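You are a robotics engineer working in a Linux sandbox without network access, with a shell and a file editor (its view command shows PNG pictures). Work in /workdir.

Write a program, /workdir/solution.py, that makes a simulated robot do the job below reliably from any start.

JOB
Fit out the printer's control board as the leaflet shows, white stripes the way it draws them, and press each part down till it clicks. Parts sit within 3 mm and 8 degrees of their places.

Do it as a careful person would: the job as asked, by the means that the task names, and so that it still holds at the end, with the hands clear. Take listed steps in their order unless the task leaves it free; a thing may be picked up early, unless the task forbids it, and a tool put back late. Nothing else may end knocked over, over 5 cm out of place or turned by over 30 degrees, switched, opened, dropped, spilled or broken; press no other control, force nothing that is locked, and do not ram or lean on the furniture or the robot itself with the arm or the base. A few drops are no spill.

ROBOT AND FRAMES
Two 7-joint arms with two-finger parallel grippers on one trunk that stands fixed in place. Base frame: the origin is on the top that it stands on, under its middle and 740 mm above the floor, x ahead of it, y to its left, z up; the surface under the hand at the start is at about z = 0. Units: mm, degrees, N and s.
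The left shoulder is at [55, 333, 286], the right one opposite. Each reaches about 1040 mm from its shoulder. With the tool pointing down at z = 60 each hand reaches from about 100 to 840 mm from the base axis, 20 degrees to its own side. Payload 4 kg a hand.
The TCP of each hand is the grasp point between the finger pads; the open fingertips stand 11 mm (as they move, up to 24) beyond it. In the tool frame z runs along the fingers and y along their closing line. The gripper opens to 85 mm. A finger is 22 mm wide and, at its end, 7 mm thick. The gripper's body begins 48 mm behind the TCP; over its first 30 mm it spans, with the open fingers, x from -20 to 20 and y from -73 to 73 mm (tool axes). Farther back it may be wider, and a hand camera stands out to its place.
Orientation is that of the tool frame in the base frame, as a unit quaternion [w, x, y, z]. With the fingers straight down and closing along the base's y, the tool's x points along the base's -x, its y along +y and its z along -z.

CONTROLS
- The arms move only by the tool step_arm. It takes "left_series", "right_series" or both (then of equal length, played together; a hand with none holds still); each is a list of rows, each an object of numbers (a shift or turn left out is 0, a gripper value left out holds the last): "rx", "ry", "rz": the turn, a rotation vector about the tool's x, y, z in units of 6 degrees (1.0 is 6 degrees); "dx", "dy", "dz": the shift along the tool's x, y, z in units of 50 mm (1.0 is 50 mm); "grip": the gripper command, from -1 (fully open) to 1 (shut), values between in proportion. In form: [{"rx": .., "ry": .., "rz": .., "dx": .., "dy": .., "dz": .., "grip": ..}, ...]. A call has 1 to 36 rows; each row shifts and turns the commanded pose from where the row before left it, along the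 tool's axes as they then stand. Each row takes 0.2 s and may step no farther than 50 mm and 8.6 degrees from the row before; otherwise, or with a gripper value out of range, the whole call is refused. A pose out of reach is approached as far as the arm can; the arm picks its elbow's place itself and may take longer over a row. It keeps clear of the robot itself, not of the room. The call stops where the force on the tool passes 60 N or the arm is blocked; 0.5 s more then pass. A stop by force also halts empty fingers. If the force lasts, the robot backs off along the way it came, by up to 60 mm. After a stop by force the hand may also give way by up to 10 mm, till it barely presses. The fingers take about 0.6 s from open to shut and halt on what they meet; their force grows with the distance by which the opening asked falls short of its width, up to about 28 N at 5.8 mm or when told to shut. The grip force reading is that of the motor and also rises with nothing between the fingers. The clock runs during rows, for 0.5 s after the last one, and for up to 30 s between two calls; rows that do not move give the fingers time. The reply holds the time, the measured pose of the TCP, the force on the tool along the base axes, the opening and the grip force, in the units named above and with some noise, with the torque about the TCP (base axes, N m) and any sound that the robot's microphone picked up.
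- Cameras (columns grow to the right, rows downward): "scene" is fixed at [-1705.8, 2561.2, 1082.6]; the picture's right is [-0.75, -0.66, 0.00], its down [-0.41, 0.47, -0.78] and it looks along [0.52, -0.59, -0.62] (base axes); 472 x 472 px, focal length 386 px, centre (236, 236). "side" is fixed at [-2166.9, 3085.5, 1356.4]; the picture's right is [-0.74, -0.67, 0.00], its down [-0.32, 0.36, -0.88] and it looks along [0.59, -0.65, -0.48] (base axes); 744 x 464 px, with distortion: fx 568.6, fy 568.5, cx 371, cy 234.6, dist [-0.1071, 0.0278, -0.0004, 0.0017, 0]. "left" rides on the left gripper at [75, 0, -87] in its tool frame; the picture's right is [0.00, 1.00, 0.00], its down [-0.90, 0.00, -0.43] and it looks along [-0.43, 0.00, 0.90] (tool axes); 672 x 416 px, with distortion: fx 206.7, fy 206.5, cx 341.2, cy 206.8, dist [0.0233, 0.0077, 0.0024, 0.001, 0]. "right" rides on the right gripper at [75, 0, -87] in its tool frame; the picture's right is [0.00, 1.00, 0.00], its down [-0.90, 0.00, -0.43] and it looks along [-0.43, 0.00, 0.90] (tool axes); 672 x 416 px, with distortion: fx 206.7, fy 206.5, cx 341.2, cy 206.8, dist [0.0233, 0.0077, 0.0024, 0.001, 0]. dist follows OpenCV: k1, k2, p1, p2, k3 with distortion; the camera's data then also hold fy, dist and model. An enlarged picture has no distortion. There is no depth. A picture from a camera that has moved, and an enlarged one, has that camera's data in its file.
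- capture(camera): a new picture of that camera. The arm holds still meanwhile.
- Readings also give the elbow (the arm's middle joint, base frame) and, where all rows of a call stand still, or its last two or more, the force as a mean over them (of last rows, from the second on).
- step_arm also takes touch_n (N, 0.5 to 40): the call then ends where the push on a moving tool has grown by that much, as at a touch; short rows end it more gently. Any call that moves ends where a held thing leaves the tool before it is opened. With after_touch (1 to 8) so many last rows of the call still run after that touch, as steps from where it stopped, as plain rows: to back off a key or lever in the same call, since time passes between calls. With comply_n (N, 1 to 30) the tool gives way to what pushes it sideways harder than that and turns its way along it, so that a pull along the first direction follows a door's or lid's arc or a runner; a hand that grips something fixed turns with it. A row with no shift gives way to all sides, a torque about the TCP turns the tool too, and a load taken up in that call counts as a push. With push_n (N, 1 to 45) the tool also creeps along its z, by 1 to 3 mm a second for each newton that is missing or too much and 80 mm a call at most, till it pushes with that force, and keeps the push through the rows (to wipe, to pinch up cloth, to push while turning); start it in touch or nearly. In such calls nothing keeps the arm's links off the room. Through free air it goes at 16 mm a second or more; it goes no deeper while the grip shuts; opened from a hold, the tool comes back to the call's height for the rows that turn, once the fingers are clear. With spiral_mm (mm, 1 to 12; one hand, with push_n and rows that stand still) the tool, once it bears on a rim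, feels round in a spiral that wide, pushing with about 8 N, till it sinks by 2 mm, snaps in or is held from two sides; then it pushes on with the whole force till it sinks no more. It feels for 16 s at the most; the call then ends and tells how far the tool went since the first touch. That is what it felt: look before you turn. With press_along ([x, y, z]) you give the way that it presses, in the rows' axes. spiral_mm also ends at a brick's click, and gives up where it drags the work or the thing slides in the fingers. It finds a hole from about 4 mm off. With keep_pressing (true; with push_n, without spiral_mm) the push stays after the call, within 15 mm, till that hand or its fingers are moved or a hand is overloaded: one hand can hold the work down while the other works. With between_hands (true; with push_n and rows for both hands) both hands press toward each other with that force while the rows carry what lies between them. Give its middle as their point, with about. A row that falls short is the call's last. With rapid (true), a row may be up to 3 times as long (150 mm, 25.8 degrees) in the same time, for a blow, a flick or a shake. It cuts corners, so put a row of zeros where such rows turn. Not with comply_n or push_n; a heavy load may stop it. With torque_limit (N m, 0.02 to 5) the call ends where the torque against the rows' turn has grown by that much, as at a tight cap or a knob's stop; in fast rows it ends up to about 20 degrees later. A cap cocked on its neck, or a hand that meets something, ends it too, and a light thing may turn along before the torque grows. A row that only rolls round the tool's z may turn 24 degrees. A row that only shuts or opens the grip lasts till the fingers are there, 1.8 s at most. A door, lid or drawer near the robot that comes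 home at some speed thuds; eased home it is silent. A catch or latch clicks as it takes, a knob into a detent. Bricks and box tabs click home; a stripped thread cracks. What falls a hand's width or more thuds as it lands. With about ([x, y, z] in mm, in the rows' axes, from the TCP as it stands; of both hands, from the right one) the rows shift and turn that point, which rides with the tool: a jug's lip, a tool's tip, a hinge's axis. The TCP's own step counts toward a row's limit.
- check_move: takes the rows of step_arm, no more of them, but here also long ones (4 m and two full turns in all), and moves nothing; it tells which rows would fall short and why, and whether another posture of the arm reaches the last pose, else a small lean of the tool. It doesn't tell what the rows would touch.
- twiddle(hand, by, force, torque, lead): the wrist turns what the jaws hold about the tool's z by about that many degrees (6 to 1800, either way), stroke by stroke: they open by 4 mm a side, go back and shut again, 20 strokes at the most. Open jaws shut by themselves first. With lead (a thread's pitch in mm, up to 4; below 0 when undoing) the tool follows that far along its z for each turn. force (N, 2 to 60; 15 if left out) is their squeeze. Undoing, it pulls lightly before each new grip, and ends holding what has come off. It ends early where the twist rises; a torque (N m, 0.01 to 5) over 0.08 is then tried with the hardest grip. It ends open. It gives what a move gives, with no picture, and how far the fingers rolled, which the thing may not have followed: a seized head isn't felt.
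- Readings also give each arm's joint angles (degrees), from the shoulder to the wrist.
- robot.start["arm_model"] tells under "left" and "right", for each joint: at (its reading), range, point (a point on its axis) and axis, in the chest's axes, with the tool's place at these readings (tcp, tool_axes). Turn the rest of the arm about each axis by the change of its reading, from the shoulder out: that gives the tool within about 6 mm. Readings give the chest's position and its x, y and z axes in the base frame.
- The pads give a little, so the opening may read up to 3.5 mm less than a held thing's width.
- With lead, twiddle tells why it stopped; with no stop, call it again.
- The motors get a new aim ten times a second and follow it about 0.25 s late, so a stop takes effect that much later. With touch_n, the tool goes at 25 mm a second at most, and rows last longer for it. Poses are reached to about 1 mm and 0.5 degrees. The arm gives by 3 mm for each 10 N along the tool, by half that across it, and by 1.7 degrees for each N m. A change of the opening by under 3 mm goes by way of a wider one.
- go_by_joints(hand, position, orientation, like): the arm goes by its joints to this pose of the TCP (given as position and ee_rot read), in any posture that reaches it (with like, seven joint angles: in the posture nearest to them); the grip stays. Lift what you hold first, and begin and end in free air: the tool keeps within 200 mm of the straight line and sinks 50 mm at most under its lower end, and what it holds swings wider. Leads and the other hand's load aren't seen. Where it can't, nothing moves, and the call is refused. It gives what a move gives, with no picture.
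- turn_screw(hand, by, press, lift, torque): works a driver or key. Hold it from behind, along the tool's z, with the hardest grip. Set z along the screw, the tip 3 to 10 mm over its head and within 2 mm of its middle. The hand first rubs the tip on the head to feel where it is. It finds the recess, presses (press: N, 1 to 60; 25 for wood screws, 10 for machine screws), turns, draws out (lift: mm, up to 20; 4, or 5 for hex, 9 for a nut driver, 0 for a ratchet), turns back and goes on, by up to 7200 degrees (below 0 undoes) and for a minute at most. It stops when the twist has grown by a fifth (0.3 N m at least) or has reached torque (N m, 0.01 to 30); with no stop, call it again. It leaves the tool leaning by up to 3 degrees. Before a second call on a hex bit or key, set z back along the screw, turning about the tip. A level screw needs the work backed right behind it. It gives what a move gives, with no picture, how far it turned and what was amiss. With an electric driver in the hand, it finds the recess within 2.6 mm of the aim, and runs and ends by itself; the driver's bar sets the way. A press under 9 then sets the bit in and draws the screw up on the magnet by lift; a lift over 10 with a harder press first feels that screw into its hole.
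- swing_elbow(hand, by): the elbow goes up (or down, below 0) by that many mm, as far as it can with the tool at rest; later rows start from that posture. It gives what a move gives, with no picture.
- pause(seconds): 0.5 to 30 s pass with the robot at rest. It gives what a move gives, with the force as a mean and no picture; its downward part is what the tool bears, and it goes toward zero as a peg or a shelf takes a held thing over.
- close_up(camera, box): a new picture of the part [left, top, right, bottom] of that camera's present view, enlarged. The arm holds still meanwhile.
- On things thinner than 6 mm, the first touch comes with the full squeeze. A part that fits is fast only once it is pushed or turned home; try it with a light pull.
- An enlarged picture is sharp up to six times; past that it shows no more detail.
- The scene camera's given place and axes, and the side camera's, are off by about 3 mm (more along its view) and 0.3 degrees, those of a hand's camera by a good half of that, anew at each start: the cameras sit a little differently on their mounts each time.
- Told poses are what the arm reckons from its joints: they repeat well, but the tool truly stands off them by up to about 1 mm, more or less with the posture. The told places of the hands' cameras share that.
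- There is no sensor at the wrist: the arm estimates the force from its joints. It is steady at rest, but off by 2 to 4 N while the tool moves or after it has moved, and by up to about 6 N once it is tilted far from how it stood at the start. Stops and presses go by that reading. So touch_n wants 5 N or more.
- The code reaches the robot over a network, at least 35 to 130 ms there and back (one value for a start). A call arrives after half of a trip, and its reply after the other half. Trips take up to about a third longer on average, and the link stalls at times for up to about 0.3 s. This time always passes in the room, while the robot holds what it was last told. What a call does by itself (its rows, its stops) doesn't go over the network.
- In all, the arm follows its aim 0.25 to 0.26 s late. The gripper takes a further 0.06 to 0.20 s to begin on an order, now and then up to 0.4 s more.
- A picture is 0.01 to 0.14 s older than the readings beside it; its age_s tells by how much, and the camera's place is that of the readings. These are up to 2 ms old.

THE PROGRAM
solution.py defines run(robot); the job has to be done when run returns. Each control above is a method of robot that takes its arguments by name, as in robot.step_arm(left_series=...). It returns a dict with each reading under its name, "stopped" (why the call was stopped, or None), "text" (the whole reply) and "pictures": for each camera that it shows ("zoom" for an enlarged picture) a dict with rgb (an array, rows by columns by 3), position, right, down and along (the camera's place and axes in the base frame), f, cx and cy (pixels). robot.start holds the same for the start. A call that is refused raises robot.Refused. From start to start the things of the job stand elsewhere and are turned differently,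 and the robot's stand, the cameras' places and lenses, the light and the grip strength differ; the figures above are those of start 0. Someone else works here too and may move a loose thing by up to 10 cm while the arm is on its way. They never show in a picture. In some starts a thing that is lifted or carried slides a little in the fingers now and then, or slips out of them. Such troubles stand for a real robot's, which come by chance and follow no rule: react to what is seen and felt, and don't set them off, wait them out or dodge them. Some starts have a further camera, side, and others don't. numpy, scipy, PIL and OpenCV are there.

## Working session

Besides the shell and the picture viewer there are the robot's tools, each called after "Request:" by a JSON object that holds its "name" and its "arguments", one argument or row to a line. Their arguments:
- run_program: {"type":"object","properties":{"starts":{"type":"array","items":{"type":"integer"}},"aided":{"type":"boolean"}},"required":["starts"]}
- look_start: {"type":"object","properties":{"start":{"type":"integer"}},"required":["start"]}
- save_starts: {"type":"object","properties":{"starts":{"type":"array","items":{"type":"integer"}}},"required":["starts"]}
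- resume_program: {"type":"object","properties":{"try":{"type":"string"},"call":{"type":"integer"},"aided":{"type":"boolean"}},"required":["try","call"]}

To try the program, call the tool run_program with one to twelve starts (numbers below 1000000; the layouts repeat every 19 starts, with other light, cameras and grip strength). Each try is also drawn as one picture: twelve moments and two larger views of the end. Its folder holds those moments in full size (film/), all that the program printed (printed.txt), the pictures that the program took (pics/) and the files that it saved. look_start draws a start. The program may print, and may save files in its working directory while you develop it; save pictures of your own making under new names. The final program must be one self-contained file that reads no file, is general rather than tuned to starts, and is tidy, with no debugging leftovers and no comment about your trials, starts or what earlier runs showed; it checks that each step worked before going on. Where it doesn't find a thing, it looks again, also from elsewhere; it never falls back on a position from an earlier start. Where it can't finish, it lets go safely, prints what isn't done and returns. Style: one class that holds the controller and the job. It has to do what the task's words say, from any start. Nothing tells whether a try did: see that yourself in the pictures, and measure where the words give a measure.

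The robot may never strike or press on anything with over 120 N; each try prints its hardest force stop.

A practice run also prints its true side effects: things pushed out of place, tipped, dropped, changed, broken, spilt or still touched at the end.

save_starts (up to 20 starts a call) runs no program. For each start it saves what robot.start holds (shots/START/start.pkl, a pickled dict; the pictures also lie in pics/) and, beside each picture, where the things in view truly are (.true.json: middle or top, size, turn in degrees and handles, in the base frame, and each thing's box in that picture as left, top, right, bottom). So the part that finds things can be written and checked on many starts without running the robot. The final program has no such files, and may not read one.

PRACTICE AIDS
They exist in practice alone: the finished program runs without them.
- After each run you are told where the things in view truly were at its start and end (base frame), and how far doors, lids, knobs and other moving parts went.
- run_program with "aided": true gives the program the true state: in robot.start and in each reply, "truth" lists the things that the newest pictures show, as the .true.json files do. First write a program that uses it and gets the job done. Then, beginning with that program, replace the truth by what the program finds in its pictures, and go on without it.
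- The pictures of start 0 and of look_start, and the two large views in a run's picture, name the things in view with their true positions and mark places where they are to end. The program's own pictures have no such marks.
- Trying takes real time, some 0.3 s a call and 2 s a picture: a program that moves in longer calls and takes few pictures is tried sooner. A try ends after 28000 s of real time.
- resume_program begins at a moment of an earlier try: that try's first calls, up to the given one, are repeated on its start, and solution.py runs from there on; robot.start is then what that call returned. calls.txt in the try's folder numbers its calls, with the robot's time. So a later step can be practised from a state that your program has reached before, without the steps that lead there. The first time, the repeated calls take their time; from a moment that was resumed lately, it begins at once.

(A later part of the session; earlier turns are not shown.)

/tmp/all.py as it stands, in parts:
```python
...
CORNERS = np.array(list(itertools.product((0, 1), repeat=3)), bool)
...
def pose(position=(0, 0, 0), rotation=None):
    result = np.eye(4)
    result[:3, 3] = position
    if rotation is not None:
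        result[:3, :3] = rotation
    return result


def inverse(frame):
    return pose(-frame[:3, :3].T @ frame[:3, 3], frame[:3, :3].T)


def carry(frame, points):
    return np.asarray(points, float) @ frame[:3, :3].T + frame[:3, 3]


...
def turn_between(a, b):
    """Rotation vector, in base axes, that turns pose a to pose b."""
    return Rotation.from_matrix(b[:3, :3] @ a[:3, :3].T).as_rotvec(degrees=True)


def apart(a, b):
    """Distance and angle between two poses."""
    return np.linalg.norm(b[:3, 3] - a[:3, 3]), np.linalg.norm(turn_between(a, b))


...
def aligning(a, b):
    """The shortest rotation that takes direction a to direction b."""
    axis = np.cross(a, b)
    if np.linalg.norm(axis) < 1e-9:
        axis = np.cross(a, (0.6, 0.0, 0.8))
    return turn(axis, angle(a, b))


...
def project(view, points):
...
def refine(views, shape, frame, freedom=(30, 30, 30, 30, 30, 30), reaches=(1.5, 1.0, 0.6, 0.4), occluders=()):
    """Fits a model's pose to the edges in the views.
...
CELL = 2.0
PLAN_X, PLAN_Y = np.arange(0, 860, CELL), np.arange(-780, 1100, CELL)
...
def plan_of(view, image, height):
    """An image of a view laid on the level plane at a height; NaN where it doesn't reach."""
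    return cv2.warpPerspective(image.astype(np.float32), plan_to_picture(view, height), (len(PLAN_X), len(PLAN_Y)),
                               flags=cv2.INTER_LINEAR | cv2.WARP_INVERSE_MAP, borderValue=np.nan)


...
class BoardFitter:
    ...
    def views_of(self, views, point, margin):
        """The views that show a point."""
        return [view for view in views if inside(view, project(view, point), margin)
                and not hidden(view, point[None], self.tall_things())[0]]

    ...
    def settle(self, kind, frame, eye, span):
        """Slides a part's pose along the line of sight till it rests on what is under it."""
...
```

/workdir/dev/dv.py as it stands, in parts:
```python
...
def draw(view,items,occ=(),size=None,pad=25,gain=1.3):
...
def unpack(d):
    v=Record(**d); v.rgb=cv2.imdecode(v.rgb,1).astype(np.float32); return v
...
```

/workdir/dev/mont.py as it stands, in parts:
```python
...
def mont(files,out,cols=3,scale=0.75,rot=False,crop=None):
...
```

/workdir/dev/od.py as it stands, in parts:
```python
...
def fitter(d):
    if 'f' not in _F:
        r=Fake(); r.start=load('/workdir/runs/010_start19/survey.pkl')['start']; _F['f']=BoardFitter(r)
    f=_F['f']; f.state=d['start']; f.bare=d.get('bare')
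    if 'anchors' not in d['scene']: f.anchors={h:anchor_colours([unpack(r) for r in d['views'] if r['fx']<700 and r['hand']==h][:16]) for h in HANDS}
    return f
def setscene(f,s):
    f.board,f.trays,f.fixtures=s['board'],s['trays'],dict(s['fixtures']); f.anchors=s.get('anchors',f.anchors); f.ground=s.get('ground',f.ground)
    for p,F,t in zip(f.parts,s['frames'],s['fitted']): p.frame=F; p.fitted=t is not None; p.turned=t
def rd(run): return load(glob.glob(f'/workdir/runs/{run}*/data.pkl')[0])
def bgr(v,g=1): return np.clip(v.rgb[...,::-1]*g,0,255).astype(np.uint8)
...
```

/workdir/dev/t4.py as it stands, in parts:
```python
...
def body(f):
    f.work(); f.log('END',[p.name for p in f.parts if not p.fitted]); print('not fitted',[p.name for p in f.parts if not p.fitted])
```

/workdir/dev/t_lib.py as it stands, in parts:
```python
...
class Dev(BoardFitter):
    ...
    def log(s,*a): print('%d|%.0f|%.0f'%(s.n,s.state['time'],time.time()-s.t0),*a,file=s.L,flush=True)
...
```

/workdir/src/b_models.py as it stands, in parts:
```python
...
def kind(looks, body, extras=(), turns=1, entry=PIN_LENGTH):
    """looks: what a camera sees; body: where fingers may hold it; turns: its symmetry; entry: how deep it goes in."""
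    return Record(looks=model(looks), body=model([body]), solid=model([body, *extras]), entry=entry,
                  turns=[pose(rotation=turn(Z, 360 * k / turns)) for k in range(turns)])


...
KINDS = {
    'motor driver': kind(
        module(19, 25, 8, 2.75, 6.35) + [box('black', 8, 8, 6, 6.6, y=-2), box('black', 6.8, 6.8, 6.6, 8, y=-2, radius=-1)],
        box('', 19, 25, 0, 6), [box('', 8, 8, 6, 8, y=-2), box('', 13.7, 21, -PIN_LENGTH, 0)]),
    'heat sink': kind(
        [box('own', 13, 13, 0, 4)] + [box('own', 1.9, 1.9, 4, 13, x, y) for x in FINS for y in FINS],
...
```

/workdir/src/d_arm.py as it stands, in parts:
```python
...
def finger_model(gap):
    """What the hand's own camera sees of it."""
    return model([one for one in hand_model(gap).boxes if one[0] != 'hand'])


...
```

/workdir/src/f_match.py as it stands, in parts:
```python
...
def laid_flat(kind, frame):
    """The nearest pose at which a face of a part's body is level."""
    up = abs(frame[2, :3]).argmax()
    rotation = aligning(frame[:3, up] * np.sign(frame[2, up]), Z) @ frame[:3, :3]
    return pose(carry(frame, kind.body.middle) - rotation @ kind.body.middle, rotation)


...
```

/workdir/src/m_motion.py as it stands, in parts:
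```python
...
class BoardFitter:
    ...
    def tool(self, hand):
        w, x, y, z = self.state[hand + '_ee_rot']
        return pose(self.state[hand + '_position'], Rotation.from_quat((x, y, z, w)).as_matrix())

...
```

Request:
{"name": "run_program", "arguments": {
  "starts": [56,49,55]
}}

```text
start 56: the program ran to its end; ended at 1399 s after 735 calls; force stops 0; side effects: none; picture: runs/018_start56/film.png
truly, at the start (base frame, mm): control board middle [458.0, 150.0, 21.0], turned -90.0 degrees; purple motor driver middle [282.0, 248.0, 7.0], turned 147.0 degrees; green motor driver middle [351.0, 268.0, 7.0], turned 173.0 degrees; red motor driver middle [490.0, 352.0, 7.0], turned 24.0 degrees; orange motor driver middle [166.0, 259.0, 7.0], turned 162.0 degrees; processor module middle [386.0, -156.0, 11.0], turned -88.0 degrees; bed relay middle [420.0, 18.0, 12.0], turned 78.0 degrees; blue fuse middle [314.0, 129.0, 3.0], turned -127.0 degrees; red fuse middle [357.0, 27.0, 3.0], turned 11.0 degrees; green terminal plug middle [296.0, 74.0, 12.0], turned -25.0 degrees; grey terminal plug middle [448.0, -117.0, 16.0], turned 27.0 degrees; purple heat sink middle [518.0, 403.0, 7.0], turned -116.0 degrees; green heat sink middle [287.0, 209.0, 7.0], turned 180.0 degrees; red heat sink middle [339.0, 188.0, 7.0], turned 126.0 degrees; orange heat sink middle [195.0, 155.0, 7.0], turned 10.0 degrees; fan bridge middle [608.0, 578.0, 24.0], turned 21.0 degrees
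truly, at the end (base frame, mm): control board middle [458.0, 150.0, 21.0], turned -90.0 degrees; purple motor driver middle [488.0, 198.0, 32.0], turned -90.0 degrees; green motor driver middle [488.0, 166.0, 32.0], turned -90.0 degrees; red motor driver middle [488.0, 134.0, 32.0], turned -90.0 degrees; orange motor driver middle [488.0, 102.0, 32.0], turned -90.0 degrees; processor module middle [386.0, -156.0, 11.0], turned -88.0 degrees; bed relay middle [420.0, 18.0, 12.0], turned 78.0 degrees; blue fuse middle [314.0, 129.0, 3.0], turned -127.0 degrees; red fuse middle [357.0, 27.0, 3.0], turned 11.0 degrees; green terminal plug middle [296.0, 74.0, 12.0], turned -25.0 degrees; grey terminal plug middle [448.0, -117.0, 16.0], turned 27.0 degrees; purple heat sink middle [486.0, 198.0, 44.0], turned 180.0 degrees; green heat sink middle [486.0, 166.0, 45.0], turned 92.0 degrees; red heat sink middle [339.0, 188.0, 7.0], turned 126.0 degrees; orange heat sink middle [195.0, 155.0, 7.0], turned 10.0 degrees; fan bridge middle [608.0, 578.0, 24.0], turned 21.0 degrees
EXC

start 49: the program ran to its end; ended at 1892 s after 932 calls; force stops 1, the hardest at 64 N; side effects: none; picture: runs/018_start49/film.png
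truly, at the start (base frame, mm): control board middle [458.0, 150.0, 21.0], turned -90.0 degrees; purple motor driver middle [238.0, 76.0, 7.0], turned 112.0 degrees; green motor driver middle [174.0, 390.0, 7.0], turned -98.0 degrees; red motor driver middle [205.0, 187.0, 7.0], turned 27.0 degrees; orange motor driver middle [305.0, 284.0, 7.0], turned 31.0 degrees; processor module middle [327.0, -229.0, 7.0], turned -59.0 degrees; bed relay middle [307.0, 156.0, 12.0], turned 43.0 degrees; blue fuse middle [268.0, -22.0, 13.0], turned -111.0 degrees; red fuse middle [351.0, 190.0, 3.0], turned 49.0 degrees; grey terminal plug middle [352.0, 17.0, 12.0], turned -135.0 degrees; purple heat sink middle [688.0, 467.0, 7.0], turned -111.0 degrees; green heat sink middle [448.0, 351.0, 11.0], turned -167.0 degrees; red heat sink middle [340.0, 57.0, 7.0], turned 114.0 degrees; orange heat sink middle [349.0, 239.0, 7.0], turned 149.0 degrees; fan bridge middle [602.0, 413.0, 24.0], turned 3.0 degrees; left module tray middle [360.0, 418.0, 7.0], turned -91.0 degrees
truly, at the end (base frame, mm): control board middle [458.0, 150.0, 21.0], turned -90.0 degrees; orange motor driver middle [488.0, 102.0, 32.0], turned -90.0 degrees; processor module middle [327.0, -229.0, 7.0], turned -59.0 degrees; red fuse middle [351.0, 190.0, 3.0], turned 49.0 degrees; purple heat sink middle [486.0, 198.0, 44.0], turned 90.0 degrees; green heat sink middle [486.0, 166.0, 44.0], turned 0.0 degrees; orange heat sink middle [349.0, 239.0, 7.0], turned 149.0 degrees; fan bridge middle [602.0, 413.0, 24.0], turned 3.0 degrees; black plug middle [435.0, -280.0, 8.0], turned 0.0 degrees; yellow plug middle [387.0, -278.0, 8.0], turned 0.0 degrees; blue plug middle [363.0, -328.0, 8.0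], turned 0.0 degrees; right module tray middle [368.0, -100.0, 7.0], turned -90.0 degrees; red plug middle [411.0, -408.0, 8.0], turned 0.0 degrees; black lead middle [435.0, -430.0, 3.0]; yellow lead middle [387.0, -530.0, 3.0]; black plug middle [435.0, -580.0, 8.0], turned 180.0 degrees
EXC

start 55: the program ran to its end; ended at 1136 s after 580 calls; force stops 0; side effects: none; picture: runs/018_start55/film.png
truly, at the start (base frame, mm): control board middle [458.0, -100.0, 21.0], turned -90.0 degrees; purple motor driver middle [252.0, -185.0, 7.0], turned -86.0 degrees; green motor driver middle [440.0, 18.0, 7.0], turned -170.0 degrees; red motor driver middle [368.0, 286.0, 7.0], turned -4.0 degrees; orange motor driver middle [274.0, 97.0, 11.0], turned -114.0 degrees; processor module middle [310.0, -489.0, 7.0], turned -39.0 degrees; bed relay middle [432.0, -298.0, 16.0], turned -68.0 degrees; red fuse middle [421.0, -378.0, 7.0], turned 117.0 degrees; green terminal plug middle [416.0, -237.0, 12.0], turned -13.0 degrees; grey terminal plug middle [469.0, -287.0, 16.0], turned 156.0 degrees; purple heat sink middle [235.0, 242.0, 7.0], turned -107.0 degrees; green heat sink middle [528.0, 136.0, 7.0], turned 6.0 degrees; red heat sink middle [208.0, -149.0, 7.0], turned -97.0 degrees; orange heat sink middle [329.0, -78.0, 7.0], turned -119.0 degrees; fan bridge middle [617.0, 276.0, 24.0], turned -83.0 degrees; board leaflet middle [626.0, -100.0, 133.0], turned -90.0 degrees
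truly, at the end (base frame, mm): control board middle [458.0, -100.0, 21.0], turned -90.0 degrees; purple motor driver middle [488.0, -52.0, 32.0], turned -90.0 degrees; green motor driver middle [488.0, -84.0, 32.0], turned -90.0 degrees; red motor driver middle [488.0, -116.0, 32.0], turned -90.0 degrees; orange motor driver middle [488.0, -148.0, 32.0], turned -90.0 degrees; processor module middle [310.0, -489.0, 7.0], turned -39.0 degrees; bed relay middle [432.0, -298.0, 16.0], turned -68.0 degrees; blue fuse middle [180.0, -384.0, 3.0], turned -40.0 degrees; red fuse middle [421.0, -378.0, 7.0], turned 117.0 degrees; green terminal plug middle [416.0, -237.0, 12.0], turned -13.0 degrees; grey terminal plug middle [469.0, -287.0, 16.0], turned 156.0 degrees; purple heat sink middle [486.0, -52.0, 45.0], turned 92.0 degrees; green heat sink middle [528.0, 136.0, 7.0], turned 6.0 degrees; red heat sink middle [208.0, -149.0, 7.0], turned -97.0 degrees; orange heat sink middle [329.0, -78.0, 7.0], turned -119.0 degrees; fan bridge middle [617.0, 276.0, 24.0], turned -83.0 degrees
EXC
```

```bash
cd /workdir; grep -v identify runs/018_start56/log.txt | cut -c1-150 | sed -n '1,32p'; echo ...; grep -v identify runs/018_start56/log.txt | cut -c1-170 | tail -42
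```

```text
27|43|53 travel FAILED left [390. 795. 430.]
74|164|229 travel FAILED left [ 536. -294.   79.] (8s)
109|255|339 survey missing [] (325s)
109|255|339 ===== purple motor driver purple motor driver c[281.8 248.3   7.4] up[-0.02  0.01  1.  ] yaw148
109|255|340 plan purple motor driver right w25 lean0 c2.1 cost 3.0 SEAT
113|273|357 sight  d[-0.4 -0.2 -0.6] [-1.6 -3.2 -0.5] s0.89 c0.93
115|275|360 sight  d[-0.1  0.1 -0. ] [ 2.8  3.  -0.3] s0.99 c0.95
116|277|362 slide True z32.4 err[ 0.1  0.1 -0.6] F[-1.  2.  1.] 
117|278|364 set_gap gap 24.7 force 44 F[-0.8  1.5  1.5]
120|280|370 sight HELD d[-0.5  0.2 -0. ] [-0.2  0.8  0.2] s0.96 c0.88
120|280|370 plan purple motor driver right w25 lean0 c2.1 cost 3.5 SEAT
122|288|384 board True [-0.3  1.2  0.4] yaw 0.22 z0.6 s0.80
123|288|386 sight HELD d[0.  0.5 0.7] [ 0.3 -0.2  0.1] s0.96 c0.63
125|291|391 sight HELD d[-0.   0.2  0.3] [ 0.1 -0.1 -0.1] s0.95 c0.70
126|291|393 board True [ 0.1  0.  -1. ] yaw -0.00 z-0.4 s0.75
127|292|396 slide True z63.1 err[-0.2  0.   0. ] F[-1.  1.  1.] 
128|294|398 slide True z56.1 err[0.1 0.3 1.5] F[0. 1. 5.] 
129|294|399    ! step_arm None ['heard: snap']
129|295|399 slide True z52.1 err[-0.2 -0.1  4.6] F[-1. -1.  9.] 
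130|296|401 slide True z48.1 err[-0.2 -0.1  8.6] F[-3. -3. 14.] 
131|297|403 slide True z55.9 err[-0.2 -0.1  0.8] F[0. 0. 5.] 
135|300|408 sight  d[-0.1 -0.3  0.8] [ 0.  -0.1 -0.1] s0.96 c0.98
135|300|408 FITTED purple motor driver
135|300|408 ===== green motor driver green motor driver c[351.4 267.9   7.3] up[-0.01  0.01  1.  ] yaw174
135|300|409 plan green motor driver right w19 lean0 c1.4 cost 1.6 SEAT
138|305|415 sight  d[-0.5 -0.1 -0.3] [ 0.8  0.4 -0.5] s1.00 c0.99
140|307|418 sight  d[ 0.1 -0.1 -0.1] [-0.2  0.1  0. ] s1.00 c0.99
141|309|421 slide True z32.1 err[-0.7 -0.2  0. ] F[-2.  1.  1.] 
142|310|422 set_gap gap 18.6 force 43 F[-1.9  0.7  1.1]
145|312|427 sight HELD d[-0.7 -0.1  0.2] [0.  0.4 0.1] s0.99 c0.79
145|312|427 plan green motor driver right w19 lean0 c1.4 cost 1.6 SEAT
147|319|439 board True [-0.1 -0.2  1.3] yaw -0.06 z0.9 s0.78
...
592|1121|1579 travel FAILED left [340. 855. 430.]
610|1174|1657 travel FAILED left [ 445. -310.   56.] (27s)
611|1178|1661 travel FAILED left [ 472. -283.   56.]
677|1295|1847 survey missing ['green heat sink'] (318s)
700|1323|1900 travel FAILED left [420. 745. 430.]
735|1399|2040 travel FAILED left [ 60. 620. 330.] (11s)
735|1399|2050 travel FAILED left [ 60. 620. 330.] (11s)
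735|1399|2061 travel FAILED left [ 60. 620. 330.] (11s)
735|1399|2061 Traceback (most recent call last):
  File "solution.py", line 1778, in run
    try: body(f)
         ~~~~^^^
  File "solution.py", line 1816, in body
    f.work(); f.log('END',[p.name for p in f.parts if not p.fitted]); print('not fitted',[p.name for p in f.parts if not p.fitted])
    ~~~~~~^^
  File "solution.py", line 1736, in work
    if not self.fit(part):
           ~~~~~~~~^^^^^^
  File "solution.py", line 1806, in _fit
    s.log('=====',p.name,p.frame is not None and s.desc(p,p.frame)); r=BoardFitter.fit(s,p); s.log('FITTED' if r else 'NOT FITTED',p.name); s.save(); return r
                                                                       ~~~~~~~~~~~~~~~^^^^^
  File "solution.py", line 1725, in fit
    self.survey()
    ~~~~~~~~~~~^^
  File "solution.py", line 1785, in call
    t0=time.time(); r=fn(s,*a,**k); m=fmt(s,r,*a,**k)
                      ~~^^^^^^^^^^
  File "solution.py", line 1278, in survey
    if self.examine(last, missing):
       ~~~~~~~~~~~~^^^^^^^^^^^^^^^
  File "solution.py", line 1382, in examine
    hand = self.go_and_see(point, eyes, size + 20)
  File "solution.py", line 1305, in go_and_see
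    self.use(hand)
    ~~~~~~~~^^^^^^
  File "solution.py", line 1115, in use
    self.park(OTHER[hand])
    ~~~~~~~~~^^^^^^^^^^^^^
  File "solution.py", line 1110, in park
    raise RuntimeError(f'the {hand} arm found no way out of the work')
RuntimeError: the left arm found no way out of the work
```

```bash
cd /workdir; cat > dev/lg.sh <<'E'
#!/bin/bash
# lg.sh RUN FROM TO [exclude-regex]: log lines by call number
awk -F'|' -v a=$2 -v b=$3 '$1+0>=a && $1+0<=b && /^[0-9]+\|/' /workdir/runs/$1*/log.txt | grep -Ev "${4:-^$}" | sed -E 's/^([0-9]+)\|[0-9]+\|[0-9]+ /\1 /; s/  +/ /g; s/\[ /[/g; s/ \]/]/g; s/\.( |\])/\1/g; s/ motor driver/D/g; s/ heat sink/S/g; s/ terminal plug/P/g; s/blue processor module/CPU/g; s/-0( |\])/0\1/g' | cut -c1-${W:-130}
E
chmod +x dev/lg.sh; grep -E "=====|FITTED" runs/018_start56/log.txt | cut -c1-50 | tail -4; dev/lg.sh 018_start56 225 330 | head -60
```

```text
239|457|635 ===== purple heat sink purple heat sin
324|618|885 FITTED purple heat sink
324|618|885 ===== green heat sink green heat sink 
    s.log('=====',p.name,p.frame is not None and s
226 board True [-0.2 0.4 1.1] yaw -0.03 z0.6 s0.84
227 sight HELD d[0.1 -0.1 0] [-0.2 -0.2 0.1] s1.00 c0.77
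229 sight HELD d[0 0.4 0.5] [0.4 -0.2 0.1] s0.97 c0.69
230 board True [-0.3 0 -0.2] yaw -0.06 z0.5 s0.71
231 slide True z66.1 err[0.5 -0.2 0.1] F[-1 1 1] 
232 slide True z59.1 err[0.5 0.2 0.3] F[0 1 0] 
233 ! step_arm None ['heard: snap']
233 slide True z55.1 err[0.2 0.1 3.2] F[-3 0 5] 
234 slide True z51.1 err[0.2 0.1 7.2] F[-5 -2 12] 
235 slide True z57.5 err[0.2 0.2 0.8] F[-2 1 3] 
239 sight d[0.2 0 -0.2] [4.7 -0.3 0] s0.85 c0.86
239 FITTED orangeD
239 ===== purpleS purpleS c[517.9 402.8 6.6] up[0 0 1] yaw-26
239 plan purpleS left w13 lean0 c1.7 cost 2.2 SEAT
246 sight d[0.5 0.1 -0.4] [0.2 -0.2 0.3] s0.79 c0.99
248 sight d[0.2 -0.1 -0.5] [0.2 0.6 -0.2] s0.81 c0.95
249 slide True z26.2 err[-0.3 -0.1 0.5] F[0 0 0] 
250 set_gap gap 13.3 force 44 F[0.1 0.2 1]
252 ! step_arm stopped in row 4 (left hand): the held thing left the tool; the commanded pose is now the measured one []
252 slide False z71.2 err[0.2 0.2 0.1] F[1 0 0] stopped in row 4 (left hand): the held thing left the tool; the commanded pose is 
252 check_hold NO None
252 travel FAILED left [340 855 430]
293 identify right [518 404 6] purpleS c[517.3 402.6 6.6] up[0 0 1] yaw-115 m 0.81 s 0.74 | other None | alt 0.76
293 survey missing [] (133s)
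293 plan purpleS left w13 lean0 c1.4 cost 1.9 SEAT
301 sight d[0.5 -0.4 -0.3] [0.1 0.3 0.2] s0.81 c0.98
303 sight d[0.1 0.1 -0.1] [-0.1 1.2 0] s0.68 c0.95
304 slide True z26.8 err[0 -0.1 -0.5] F[0 1 1] 
305 set_gap gap 12.9 force 44 F[-0.2 -0.6 1.6]
308 sight HELD d[-0.7 0 0.2] [2.2 4 -0.1] s0.78 c0.82
308 plan purpleS left w13 lean0 c1.4 cost 1.7 SEAT
311 board True [0 -0.8 -0.1] yaw 0.22 z-0.1 s0.75
312 sight HELD d[0.1 1.3 -1.5] [2.6 -0.4 0.1] s0.71 c-0.02
314 sight HELD d[0.1 -1.8 1.2] [-8.2 -0.2 -0.2] s0.82 c0.00
315 board True [-0.2 -0.1 -0.3] yaw 0.11 z-0.3 s0.88
316 slide True z67.0 err[-0.1 -0.4 -0.1] F[1 0 1] 
317 ! step_arm None ['heard: snap']
317 slide True z60.0 err[0.1 0.2 3.6] F[-1 0 8] 
318 slide True z60.0 err[0.1 0.2 3.6] F[-1 1 8] 
319 slide True z56.0 err[0.1 0.2 7.5] F[-3 2 16] 
320 slide True z62.7 err[0.1 0.2 0.9] F[0 0 4] 
324 sight d[0.4 0 0.6] [0.4 -0.1 -0.2] s0.76 c1.00
324 FITTED purpleS
324 ===== greenS greenS c[287.1 209.6 6.7] up[0 0 1] yaw-90
324 plan greenS right w13 lean0 c0.9 cost 1.3 SEAT
```

```bash
cd /workdir; dev/lg.sh 018_start56 330 460 'slide True' | head -30; echo; grep -E "FITTED" runs/018_start49/log.txt | cut -c1-50 | tail -2;  grep -E "FITTED" runs/018_start55/log.txt | cut -c1-50 | tail -2; grep -E "!|FAILED|survey|look_again|NO " runs/018_start49/log.txt | grep -v snap | cut -c1-150 | head -30
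```

```text
331 sight d[-0.9 -0.1 -0.1] [0.1 -0.4 -0.2] s0.97 c0.76
333 sight d[0.1 0.3 0.2] [0 0.2 0.1] s0.67 c0.78
335 set_gap gap 12.9 force 44 F[-1.1 1 0.9]
338 sight HELD d[-0.1 -0.3 0.1] [0.9 -0.3 0] s0.80 c0.71
338 plan greenS right w13 lean0 c0.9 cost 1.0 SEAT
340 board True [-0.4 0.4 1] yaw -0.15 z0.7 s0.94
341 sight HELD d[0 -0.1 0.1] [-0.7 0.4 0.1] s0.78 c0.00
343 sight HELD d[0.1 -0.3 0.1] [-6.2 -0.7 -0.3] s0.79 c0.00
344 board True [0 0.1 -0.1] yaw 0.00 z0.5 s0.78
349 slide False z53.1 err[0.7 1 11.5] F[-3 -2 18] 
352 slide False z76.6 err[-1 -1.2 -11.9] F[0 1 -1] 
354 sight d[0 0.4 0.2] [2 0.1 2.2] s0.78 c0.00
356 identify [487 167 44] nothing
356 look_again greenS False
380 travel FAILED left [420 745 430]
400 identify [532 -310 6] nothing
404 identify [434 -302 6] nothing
407 identify [502 -320 6] nothing
413 identify [440 -558 6] nothing
415 identify [436 -580 6] nothing
417 identify [378 -572 6] nothing
419 identify [406 -650 6] nothing
421 identify [408 -672 6] nothing
424 identify [410 -696 6] nothing
427 identify [412 -718 6] nothing
430 identify [414 -740 6] nothing
433 identify [412 -762 6] nothing
436 identify [390 -766 6] nothing
438 identify [388 -744 6] nothing
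441 identify [386 -716 6] nothing

288|561|815 FITTED green heat sink
    s.log('=====',p.name,p.frame is not None and s
402|815|1105 FITTED orange motor driver
    s.log('=====',p.name,p.frame is not None and s
27|41|49 travel FAILED left [390. 795. 430.]
81|187|257 survey missing [] (244s)
224|446|618 check_hold NO (True, 'purple heat sink')
235|470|657 look_again purple heat sink True
366|675|1023 look_again red heat sink False (12s)
366|675|1023 travel FAILED left [340. 855. 430.]
457|872|1284 survey missing ['red heat sink'] (261s)
546|1051|1542 travel FAILED right [ 398. -703.  145.]
565|1085|1586 survey missing ['red heat sink'] (302s)
588|1123|1642 travel FAILED left [390. 795. 430.]
665|1296|1918 survey missing ['red heat sink'] (331s)
687|1330|1978 travel FAILED left [340. 855. 430.]
755|1501|2233 survey missing ['red heat sink'] (315s)
804|1616|2431 travel FAILED left [ 494. -249.   56.] (9s)
854|1728|2594    ! go_by_joints stopped (right hand): the force on the tool passed its limit at 64 N (the readings are from after the stop); the comma
855|1733|2595 travel FAILED right [ 402. -458.   96.]
873|1758|2628 survey missing ['red heat sink'] (395s)
896|1796|2688 travel FAILED left [390. 795. 430.]
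919|1863|2795 travel FAILED left [ 457. -260.   56.]
920|1866|2797 travel FAILED left [ 467. -222.   56.]
921|1866|2798    ! go_by_joints stopped (left hand): the arm was blocked (hand on something outside); the commanded pose is now the measured one []
922|1869|2800 travel FAILED left [ 532. -251.   96.]
926|1880|2811 travel FAILED left [ 494. -249.   56.]
927|1880|2815    ! go_by_joints stopped (left hand): the arm was blocked (hand on something outside); the commanded pose is now the measured one []
928|1885|2816 travel FAILED left [ 467. -276.   56.]
931|1886|2824    ! go_by_joints stopped (left hand): the arm was blocked (hand on something outside); the commanded pose is now the measured one []
932|1892|2827 travel FAILED left [ 398. -515.   56.]
932|1892|2838 travel FAILED left [ 60. 620. 330.] (11s)
932|1892|2846 travel FAILED left [ 60. 620. 330.] (9s)
932|1892|2858 travel FAILED left [ 60. 620. 330.] (12s)
```

```bash
cd /workdir; dev/lg.sh 018_start56 344 354 | head; echo; dev/lg.sh 018_start49 300 366 | tail -32; echo; dev/lg.sh 018_start55 402 470 'identify'| head -30
```

```text
344 board True [0 0.1 -0.1] yaw 0.00 z0.5 s0.78
345 slide True z68.1 err[0 0.4 -0.1] F[-2 0 0] 
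346 slide True z61.1 err[0.2 0.5 3.7] F[-2 1 6] 
347 slide True z61.1 err[0.4 0.5 3.7] F[-2 2 6] 
348 slide True z57.1 err[0.6 0.7 7.6] F[-3 1 10] 
349 slide False z53.1 err[0.7 1 11.5] F[-3 -2 18] 
350 slide True z64.6 err[0 0 0] F[-3 -2 18] 
352 slide False z76.6 err[-1 -1.2 -11.9] F[0 1 -1] 
354 sight d[0 0.4 0.2] [2 0.1 2.2] s0.78 c0.00

325 sight HELD d[0 1.6 -0.8] [6.9 -0.2 0.1] s0.76 c0.86
327 sight HELD d[0.1 -1.2 1.5] [-7.5 -0.2 -0.2] s0.75 c0.00
328 board True [-0.2 0.1 -0.4] yaw -0.05 z-0.0 s0.85
329 slide True z65.7 err[-0.3 0.7 -0.2] F[0 0 0] 
330 slide True z58.7 err[0.5 0.6 5.3] F[-2 4 11] 
331 slide True z58.7 err[0.7 0.7 5.3] F[0 2 10] 
332 slide True z54.7 err[0.9 0.6 9.2] F[-3 3 18] 
334 plan redS left w13 lean0 c0.8 cost 1.4 SEAT
336 board True [0.3 0.2 0.4] yaw 0.04 z0.4 s0.84
337 sight HELD d[0 0.1 -1.2] [3.8 0.1 -0.1] s0.85 c0.77
339 sight HELD d[0.1 -0.2 0.8] [-2.8 -0.4 0.1] s0.78 c0.00
340 board True [-0.2 -0.4 -0.5] yaw -0.04 z-0.1 s0.80
341 slide True z66.0 err[0.6 0.1 0.1] F[0 1 0] 
342 slide True z59.0 err[0.7 0.6 4.9] F[-2 2 11] 
343 slide True z59.0 err[0.7 0.6 4.9] F[-2 2 10] 
344 slide True z55.0 err[0.9 0.5 8.7] F[-4 3 18] 
346 plan redS left w13 lean0 c0.9 cost 1.4 SEAT
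348 board True [0.2 0.4 0.4] yaw 0.05 z0.3 s0.86
349 sight HELD d[0 1.3 -0.3] [5.3 0.3 -0.2] s0.79 c0.79
351 sight HELD d[0 -1.6 -0.2] [-4 0.1 -0.1] s0.77 c0.00
352 board True [-0.2 -0.1 0] yaw -0.05 z0.3 s0.84
353 slide True z67.0 err[0.2 -0.3 0.3] F[1 0 0] 
354 slide True z60.0 err[0.6 0.2 3.7] F[-3 2 8] 
355 slide True z60.0 err[0.6 0.2 3.7] F[-3 1 8] 
356 slide True z56.0 err[0.7 0.1 7.5] F[-3 2 17] 
357 slide True z52.0 err[0.8 -0.1 11.3] F[-5 2 22] 
358 slide True z62.5 err[0.3 0 1.1] F[1 1 2] 
362 sight d[0.3 -0.4 -0.1] [-0.5 -0.1 0.1] s0.87 c0.99
364 identify left [487 134 44] redS c[486 128.4 45.4] up[-1 0 0] yaw-3 m 0.59 s 0.55 | other None | alt 0.57
366 identify left [487 134 44] redS c[485.1 132.7 50] up[0.5 -0.41 0.76] yaw91 m 0.37 s 0.43 | other None | alt 0.38
366 look_again redS False (12s)
366 travel FAILED left [340 855 430]

402 sight d[-0.1 -0.3 0.5] [0 2.9 -0.1] s0.90 c0.90
402 FITTED orangeD
402 ===== purpleS purpleS c[235.4 241.7 6.6] up[0 0 1] yaw-17
402 plan purpleS right w13 lean0 c0.9 cost 1.3 SEAT
411 sight d[0.2 0.5 -0.2] [0.1 -0.2 0.1] s0.69 c0.99
413 sight d[0 -0.1 0.1] [0.1 0 -0.2] s0.77 c0.96
414 slide True z27.0 err[-0.2 -0.2 -0.5] F[0 1 0] 
415 set_gap gap 12.7 force 32 F[0.4 0.4 0.5]
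418 sight HELD d[0.2 1.1 1] [6.8 -2.2 0] s0.81 c0.77
418 plan purpleS right w13 lean0 c0.9 cost 1.9 SEAT
420 board True [0.1 0.1 0.3] yaw -0.08 z0.2 s0.75
421 sight HELD d[0 1.3 -0.6] [6.4 -0.2 0] s0.80 c0.26
423 sight HELD d[0 -1.6 0] [-4.2 0 -0.1] s0.76 c0.00
424 board True [-0.3 0.4 -0.3] yaw 0.07 z-0.1 s0.88
425 slide True z67.0 err[0.1 -0.3 0.2] F[1 -1 0] 
426 slide True z60.0 err[0.6 0.5 4.2] F[0 -1 9] 
427 slide True z60.0 err[0.6 0.7 4.2] F[0 -1 9] 
428 slide True z56.0 err[0.8 0.9 8] F[-1 -1 15] 
430 plan purpleS right w13 lean-15 c1.2 cost 2.2 SEAT
433 board True [-0.1 -0.2 0.6] yaw 0.01 z0.4 s0.88
434 sight HELD d[0 -0.2 0.5] [1.7 0 -0.1] s0.82 c0.85
436 sight HELD d[0 -0.4 0.7] [0.9 -0.3 0] s0.79 c0.75
437 board True [-0.2 -0.1 -0.3] yaw -0.05 z0.2 s0.86
438 slide True z66.2 err[0.1 -0.7 0.2] F[1 -1 0] 
439 slide True z59.2 err[0.6 -0.6 5.1] F[-1 -3 10] 
440 slide True z59.2 err[0.6 -0.6 5.1] F[-1 -3 10] 
441 slide True z55.2 err[0.8 -0.5 8.9] F[-3 -4 17] 
443 plan purpleS right w13 lean0 c0.8 cost 1.4 SEAT
446 board True [0.3 0 0.2] yaw -0.04 z0.4 s0.78
447 sight HELD d[0.1 0.7 -0.7] [4.6 -0.4 -0.1] s0.85 c-1.00
```

```bash
cd /workdir; grep -E "^ *(85[2-5]|92[01]|927|931)[ :.]" runs/018_start49/calls.txt | cut -c1-260; cat > /tmp/d.py <<'E'
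exec(open('/workdir/dev/o_plan.py').read().split("if __name__")[0])
d=rd('018_start49'); f=fitter(d); setscene(f,d['scene'])
print({k:v['centre'] for k,v in TRUTHS[11][2].items() if 'chart' in k or 'leaf' in k})
V=[unpack(r) for r in d['views'] if r['fx']<700 and r['tool'][2,3]>400 and 755<r['call']<800]
print(len(V))
acc=np.zeros((len(PLAN_Y),len(PLAN_X),3)); n=np.zeros(acc.shape)
for v in V:
    p=plan_of(v,v.rgb,0) if 0 else np.dstack([plan_of(v,v.rgb[...,k],0) for k in range(3)]); acc+=np.nan_to_num(p); n+=np.isfinite(p)
im=np.ascontiguousarray((acc/np.maximum(n,1))[...,::-1].clip(0,255).astype(np.uint8)); c=lambda p:(int((p[0]-PLAN_X[0])/CELL),int((p[1]-PLAN_Y[0])/CELL))
s=f.fixtures['tall'].shape
for lo,hi in zip(s.low,s.high): cv2.rectangle(im,c(lo),c(hi),(0,255-int(hi[2]*.7),int(hi[2]*.7)),1)
for k,x in f.fixtures.items():
    if k.startswith('met'): cv2.circle(im,c(x.frame[:3,3]),8,(255,0,255),2); print(k,x.frame[:3,3],x.frame[:3,2])
cv2.imwrite('pics/m.png',cv2.resize(im.transpose(1,0,2)[::-1,::-1],None,fx=1.3,fy=1.3))
E
OMP_NUM_THREADS=1 python3 /tmp/d.py
```

```text
852 1728.0 s go_by_joints
853 1728.1 s close_up
854 1731.7 s go_by_joints
855 1733.0 s go_by_joints
920 1865.8 s go_by_joints
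921 1867.8 s go_by_joints
927 1882.8 s go_by_joints
931 1889.9 s go_by_joints
{}
32
met 7 [ 433.2 -265.5   73.3] [ 0.35 -0.48 -0.81]
```

View /workdir/pics/m.png

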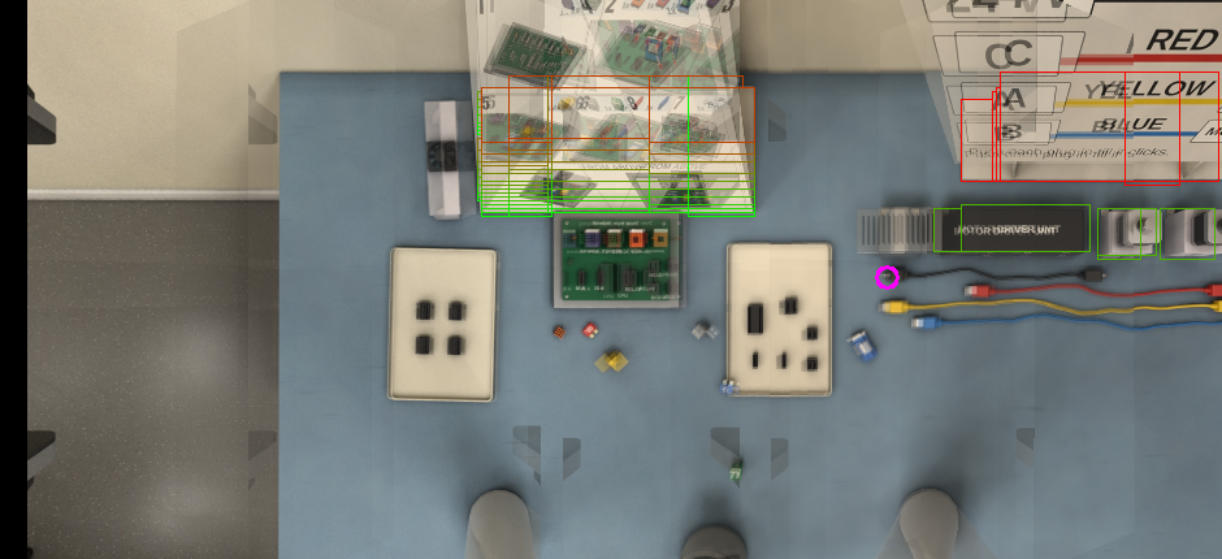

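```bash
cd /workdir; cat > /tmp/d.py <<'E'
exec(open('/workdir/dev/o_plan.py').read().split("if __name__")[0])
d=rd('018_start49'); f=fitter(d); setscene(f,d['scene'])
V=[unpack(r) for r in d['views'] if r['fx']<700 and r['tool'][2,3]>400 and 755<r['call']<800]
c=np.array([505,-330,40.]); W=sorted(f.views_of(V,c,40),key=lambda v:-abs(v.pose[1,3]-c[1]))
ims=[]
for v in W[:2]:
    im=bgr(v).copy(); s=f.fixtures['tall'].shape
    for lo,hi in zip(s.low,s.high):
        if hi[1]<-200 and hi[2]<200:
            q=project(v,np.where(CORNERS,hi,lo)).astype(int)
            for i,j in itertools.combinations(range(8),2):
                if (CORNERS[i]!=CORNERS[j]).sum()==1: cv2.line(im,tuple(q[i].tolist()),tuple(q[j].tolist()),(0,255,0),1)
    ims.append(im); print(v.pose[:3,3])
cv2.imwrite('pics/m.png',np.hstack(ims))
for r in d['views']:
    if r['call'] in (849,851,853,856,858,918,923,925,929): print(r['call'],r['hand'],r['tool'][:3,3],r['tool'][:3,2],r['tool'][:3,0])
E
OMP_NUM_THREADS=1 python3 /tmp/d.py
```

```text
[ 418.23 -110.09  515.34]
853 right [ 504.2 -245.    55.8] [ 0.   -0.77 -0.64] [ 0.   -0.64  0.77]
918 left [ 370.8 -244.2   55.7] [ 0.66 -0.38 -0.64] [ 0.56 -0.32  0.77]
925 left [ 494.5 -195.1   55.7] [ 0.38 -0.66 -0.64] [ 0.32 -0.56  0.76]
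```

View /workdir/pics/m.png

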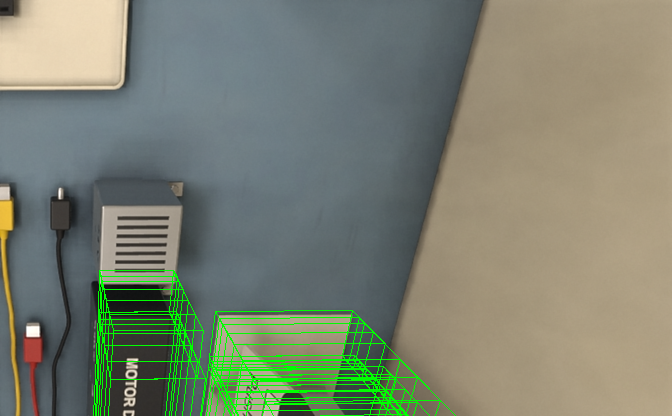

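```bash
cd /workdir; cat > /tmp/d.py <<'E'
exec(open('/workdir/dev/od.py').read())
ims=[]
for run,calls in (('018_start49',(327,349)),('018_start55',(418,423,447)),('018_start56',(248,343,354))):
    d=rd(run); f=fitter(d)
    for r in d['views']:
        if r['call'] in calls and 'fit' in r:
            v=unpack(r); ims.append(draw(v,[(KINDS['heat sink'].looks,r['fit'])],size=330,pad=50,gain=1.2))
mont(ims,'pics/m.png',4,1)
E
OMP_NUM_THREADS=1 python3 /tmp/d.py
```

```text
(no output)
```

View /workdir/pics/m.png

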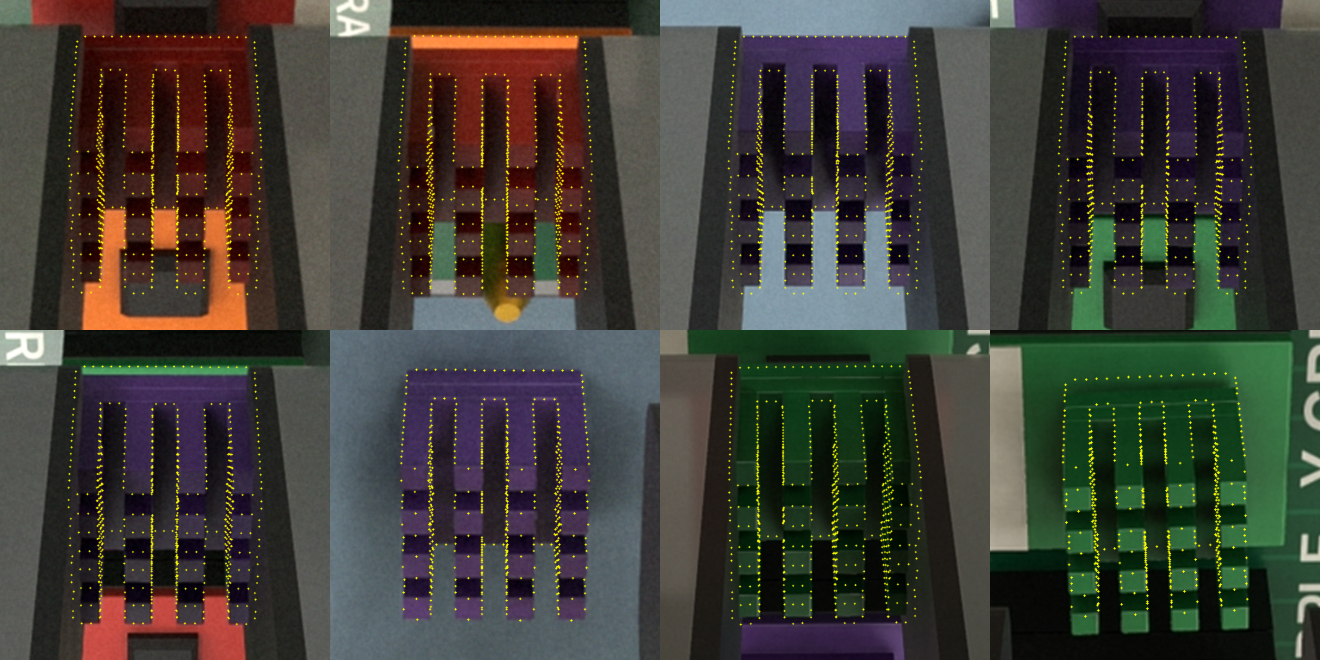

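```bash
cd /workdir; cat >> src/f_match.py <<'E'


def squeezed(kind, hold):
    """How a part that lay at a pose in the tool's frame sits once the pads have shut on it."""
    across = abs(hold[1, :3]).argmax()
    rotation = aligning(hold[:3, across] * np.sign(hold[1, across]), Y) @ hold[:3, :3]
    return pose(carry(hold, kind.body.middle) * (1, 0, 1) - rotation @ kind.body.middle, rotation)
E
cat > /tmp/d.py <<'E'
exec(open('/workdir/dev/od.py').read())
def rel(a,b,k): return '%s ry%.1f'%((carry(b,k.body.middle)-carry(a,k.body.middle)).round(1),turn_between(a,b)[1])
for run in ('018_start49','018_start55','018_start56'):
    d=rd(run); f=fitter(d); ref=None; last=None; n=0
    for r in d['views']:
        if 'fit' not in r: continue
        p=next(p for p in f.parts if p.name==r['part']); k=p.kind; v=unpack(r); setscene(f,r['scene'])
        if r['held'] is None:
            if ref is not None or last is None or last[0]!=p.name: pre=[]
            ref=None; pre.append((v,r)); last=(p.name,); continue
        if ref is None:
            F=laid_flat(k,pre[-1][1]['fit']); G=F if apart(F,pre[-1][1]['fit'])[1]<6 else pre[-1][1]['fit']
            G=f.settle(k,G,pre[-1][0].pose[:3,3],4); G,s=refine([x for x,_ in pre[-2:]],k.looks,G,(2,2,.5,.2,.2,5),(1.5,1,.6,.4),[])
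            ref=squeezed(k,r['held']@inverse(pre[-1][1]['fit'])@G); n=0; line=[]; print(run[-2:],p.name,'pre z%.1f s%.2f'%(G[2,3],s))
        n+=1
        if n>3 and 'sink' not in p.name or n>5: continue
        occ=[(finger_model(v.gap),v.tool)]
        A,sa=refine([v],k.looks,v.tool@ref,(.25,.25,.25,.3,.3,.3),(.8,.6,.4),occ); B,sb=refine([v],k.looks,A,(2,2,2,5,5,5),(2.5,1.5,1,.6,.4),occ)
        if 'sink' in p.name or n==3: print('   ',r['call'],'tight',rel(ref,inverse(v.tool)@A,k),'%.2f'%sa,'loose',rel(ref,inverse(v.tool)@B,k),'%.2f'%sb)
E
OMP_NUM_THREADS=1 python3 /tmp/d.py | sed -E 's/ +/ /g; s/ motor driver/D/; s/ heat sink/S/' | awk '/pre z/{printf "\n%s",$0; next}{printf " |%s",$0}' | cut -c1-330
```

```text
49 purpleD pre z5.1 s0.69 | 100 tight [0.5 0.2 0.2] ry-0.2 0.54 loose [ 2.5 -0.4 -3.8] ry-14.2 0.37
49 greenD pre z7.4 s0.82
49 greenD pre z6.3 s1.00 | 150 tight [0.2 0. 0.2] ry0.0 0.92 loose [0.1 0. 0.3] ry-0.1 0.92
49 redD pre z6.3 s0.72 | 175 tight [0.1 0. 0.2] ry0.1 0.91 loose [ 0.1 -0. 0.3] ry0.1 0.90
49 orangeD pre z5.7 s1.00 | 200 tight [-0. 0. -0.] ry0.0 0.97 loose [ 0.3 0. -0.4] ry0.4 0.98
49 purpleS pre z-0.0 s0.82 | 224 tight [-0.1 0.1 -0. ] ry0.1 0.83 loose [-0.1 0.1 -0. ] ry1.5 0.83 | 226 tight [-0.1 0.1 -0. ] ry0.1 0.91 loose [-0.2 0.1 0.2] ry0.7 0.92
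49 purpleS pre z-0.1 s0.93 | 245 tight [-0.2 0. -0.1] ry0.0 0.95 loose [-0.2 0. -0.1] ry0.2 0.95 | 249 tight [-0.1 -0. -0.1] ry0.1 0.72 loose [-0.1 0. -0.2] ry0.5 0.75 | 251 tight [-0.1 -0. -0.1] ry0.1 0.76 loose [-0.1 0. -0.2] ry0.3 0.77
49 greenS pre z3.6 s0.77 | 272 tight [0.1 0. 0. ] ry0.1 0.81 loose [ 0.7 0. -1.7] ry6.5 0.85 | 276 tight [0.2 0. 0. ] ry0.0 0.80 loose [ 0.4 0. -0.5] ry0.6 0.82 | 278 tight [0.1 0.1 0. ] ry0.0 0.82 loose [ 0.2 0.1 -0.1] ry0.4 0.82
49 redS pre z-0.1 s0.77 | 298 tight [0. 0. 0.1] ry0.0 0.80 loose [ 1. 0. -2.2] ry6.7 0.81 | 301 tight [0.1 0. 0.1] ry0.1 0.68 loose [ 1.3 -0. -1.2] ry2.8 0.72 | 303 tight [0.1 0. 0. ] ry-0.0 0.81 loose [-1. 0.1 0.4] ry-6.0 0.72 | 313 tight [0.1 0. 0.1] ry0.0 0.77 loose [ 0.6 0. -0.2] ry4.8 0.66 | 315 tight [0.1 0. 0.1] ry0.0 0.7
55 purpleD pre z5.7 s0.99 | 124 tight [-0.2 -0. -0.2] ry-0.0 0.96 loose [-0.2 -0. -0.2] ry-0.1 0.96
55 greenD pre z8.1 s0.51
55 greenD pre z7.6 s0.99
55 greenD pre z11.7 s0.96
55 greenD pre z6.2 s0.99 | 253 tight [-0.1 0. -0.1] ry-0.1 0.91 loose [-0.2 -0. 0. ] ry-0.4 0.91
55 redD pre z6.4 s1.00 | 279 tight [-0.1 0. -0. ] ry0.0 0.90 loose [-0.3 0. 0.3] ry-0.2 0.89
55 orangeD pre z11.7 s0.85 | 359 tight [-0.3 0. -0.2] ry0.0 0.93 loose [ 0. 0.2 -0.6] ry3.3 1.00
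55 orangeD pre z12.7 s0.91 | 392 tight [-0.3 0. -0.3] ry0.1 0.88 loose [-0.2 0. -0.4] ry0.1 0.88
55 purpleS pre z0.0 s0.77 | 418 tight [0.1 0. 0.1] ry0.0 0.79 loose [ 0.5 0. -1.2] ry7.3 0.81 | 421 tight [0.1 0. 0.1] ry0.0 0.81 loose [0.8 0.1 0. ] ry13.3 0.79 | 423 tight [0.1 0. 0.1] ry-0.0 0.73 loose [ 0.3 0. -0.2] ry-0.2 0.71 | 434 tight [0.1 0. 0.1] ry0.0 0.85 loose [-0.1 0.1 0.5] ry0.6 0.86 | 436 tight [0.1 0. 0.1] ry0.0
56 purpleD pre z5.8 s0.99 | 125 tight [-0.3 0. -0.2] ry-0.0 0.94 loose [ 0.2 0. -0.9] ry0.5 0.95
56 greenD pre z6.1 s1.00 | 150 tight [-0.1 0. -0.2] ry-0.1 0.92 loose [-0.1 -0. -0.3] ry-0.1 0.91
56 redD pre z5.2 s0.99 | 180 tight [-0.4 -0.2 -0.5] ry-0.1 0.96 loose [-0.1 -0.2 -1. ] ry-0.2 0.95
56 orangeD pre z5.9 s0.95
56 orangeD pre z5.7 s0.87 | 229 tight [-0.2 0.1 -0.2] ry0.0 0.95 loose [ 0.2 0. -0.8] ry0.6 0.97
56 purpleS pre z-0.2 s0.71 | 308 tight [ 0.1 -0.2 0.1] ry0.0 0.82 loose [ 0.1 -0.2 -0.2] ry4.4 0.81 | 312 tight [ 0.1 -0.2 0.1] ry-0.0 0.86 loose [ 1.4 -0.2 1.1] ry2.2 0.74 | 314 tight [ 0.1 -0.2 0.1] ry0.0 0.86 loose [ 0. -0.2 0.2] ry0.1 0.84
56 greenS pre z0.3 s0.66 | 338 tight [-0.1 0. -0.1] ry0.1 0.86 loose [-0.1 -0. -0.2] ry0.4 0.83 | 341 tight [-0.1 0. -0.1] ry0.0 0.78 loose [-0. -0. -0.2] ry1.0 0.78 | 343 tight [-0.1 0. -0. ] ry-0.0 0.67 loose [-0.3 -0. -0.6] ry7.4 0.80
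```

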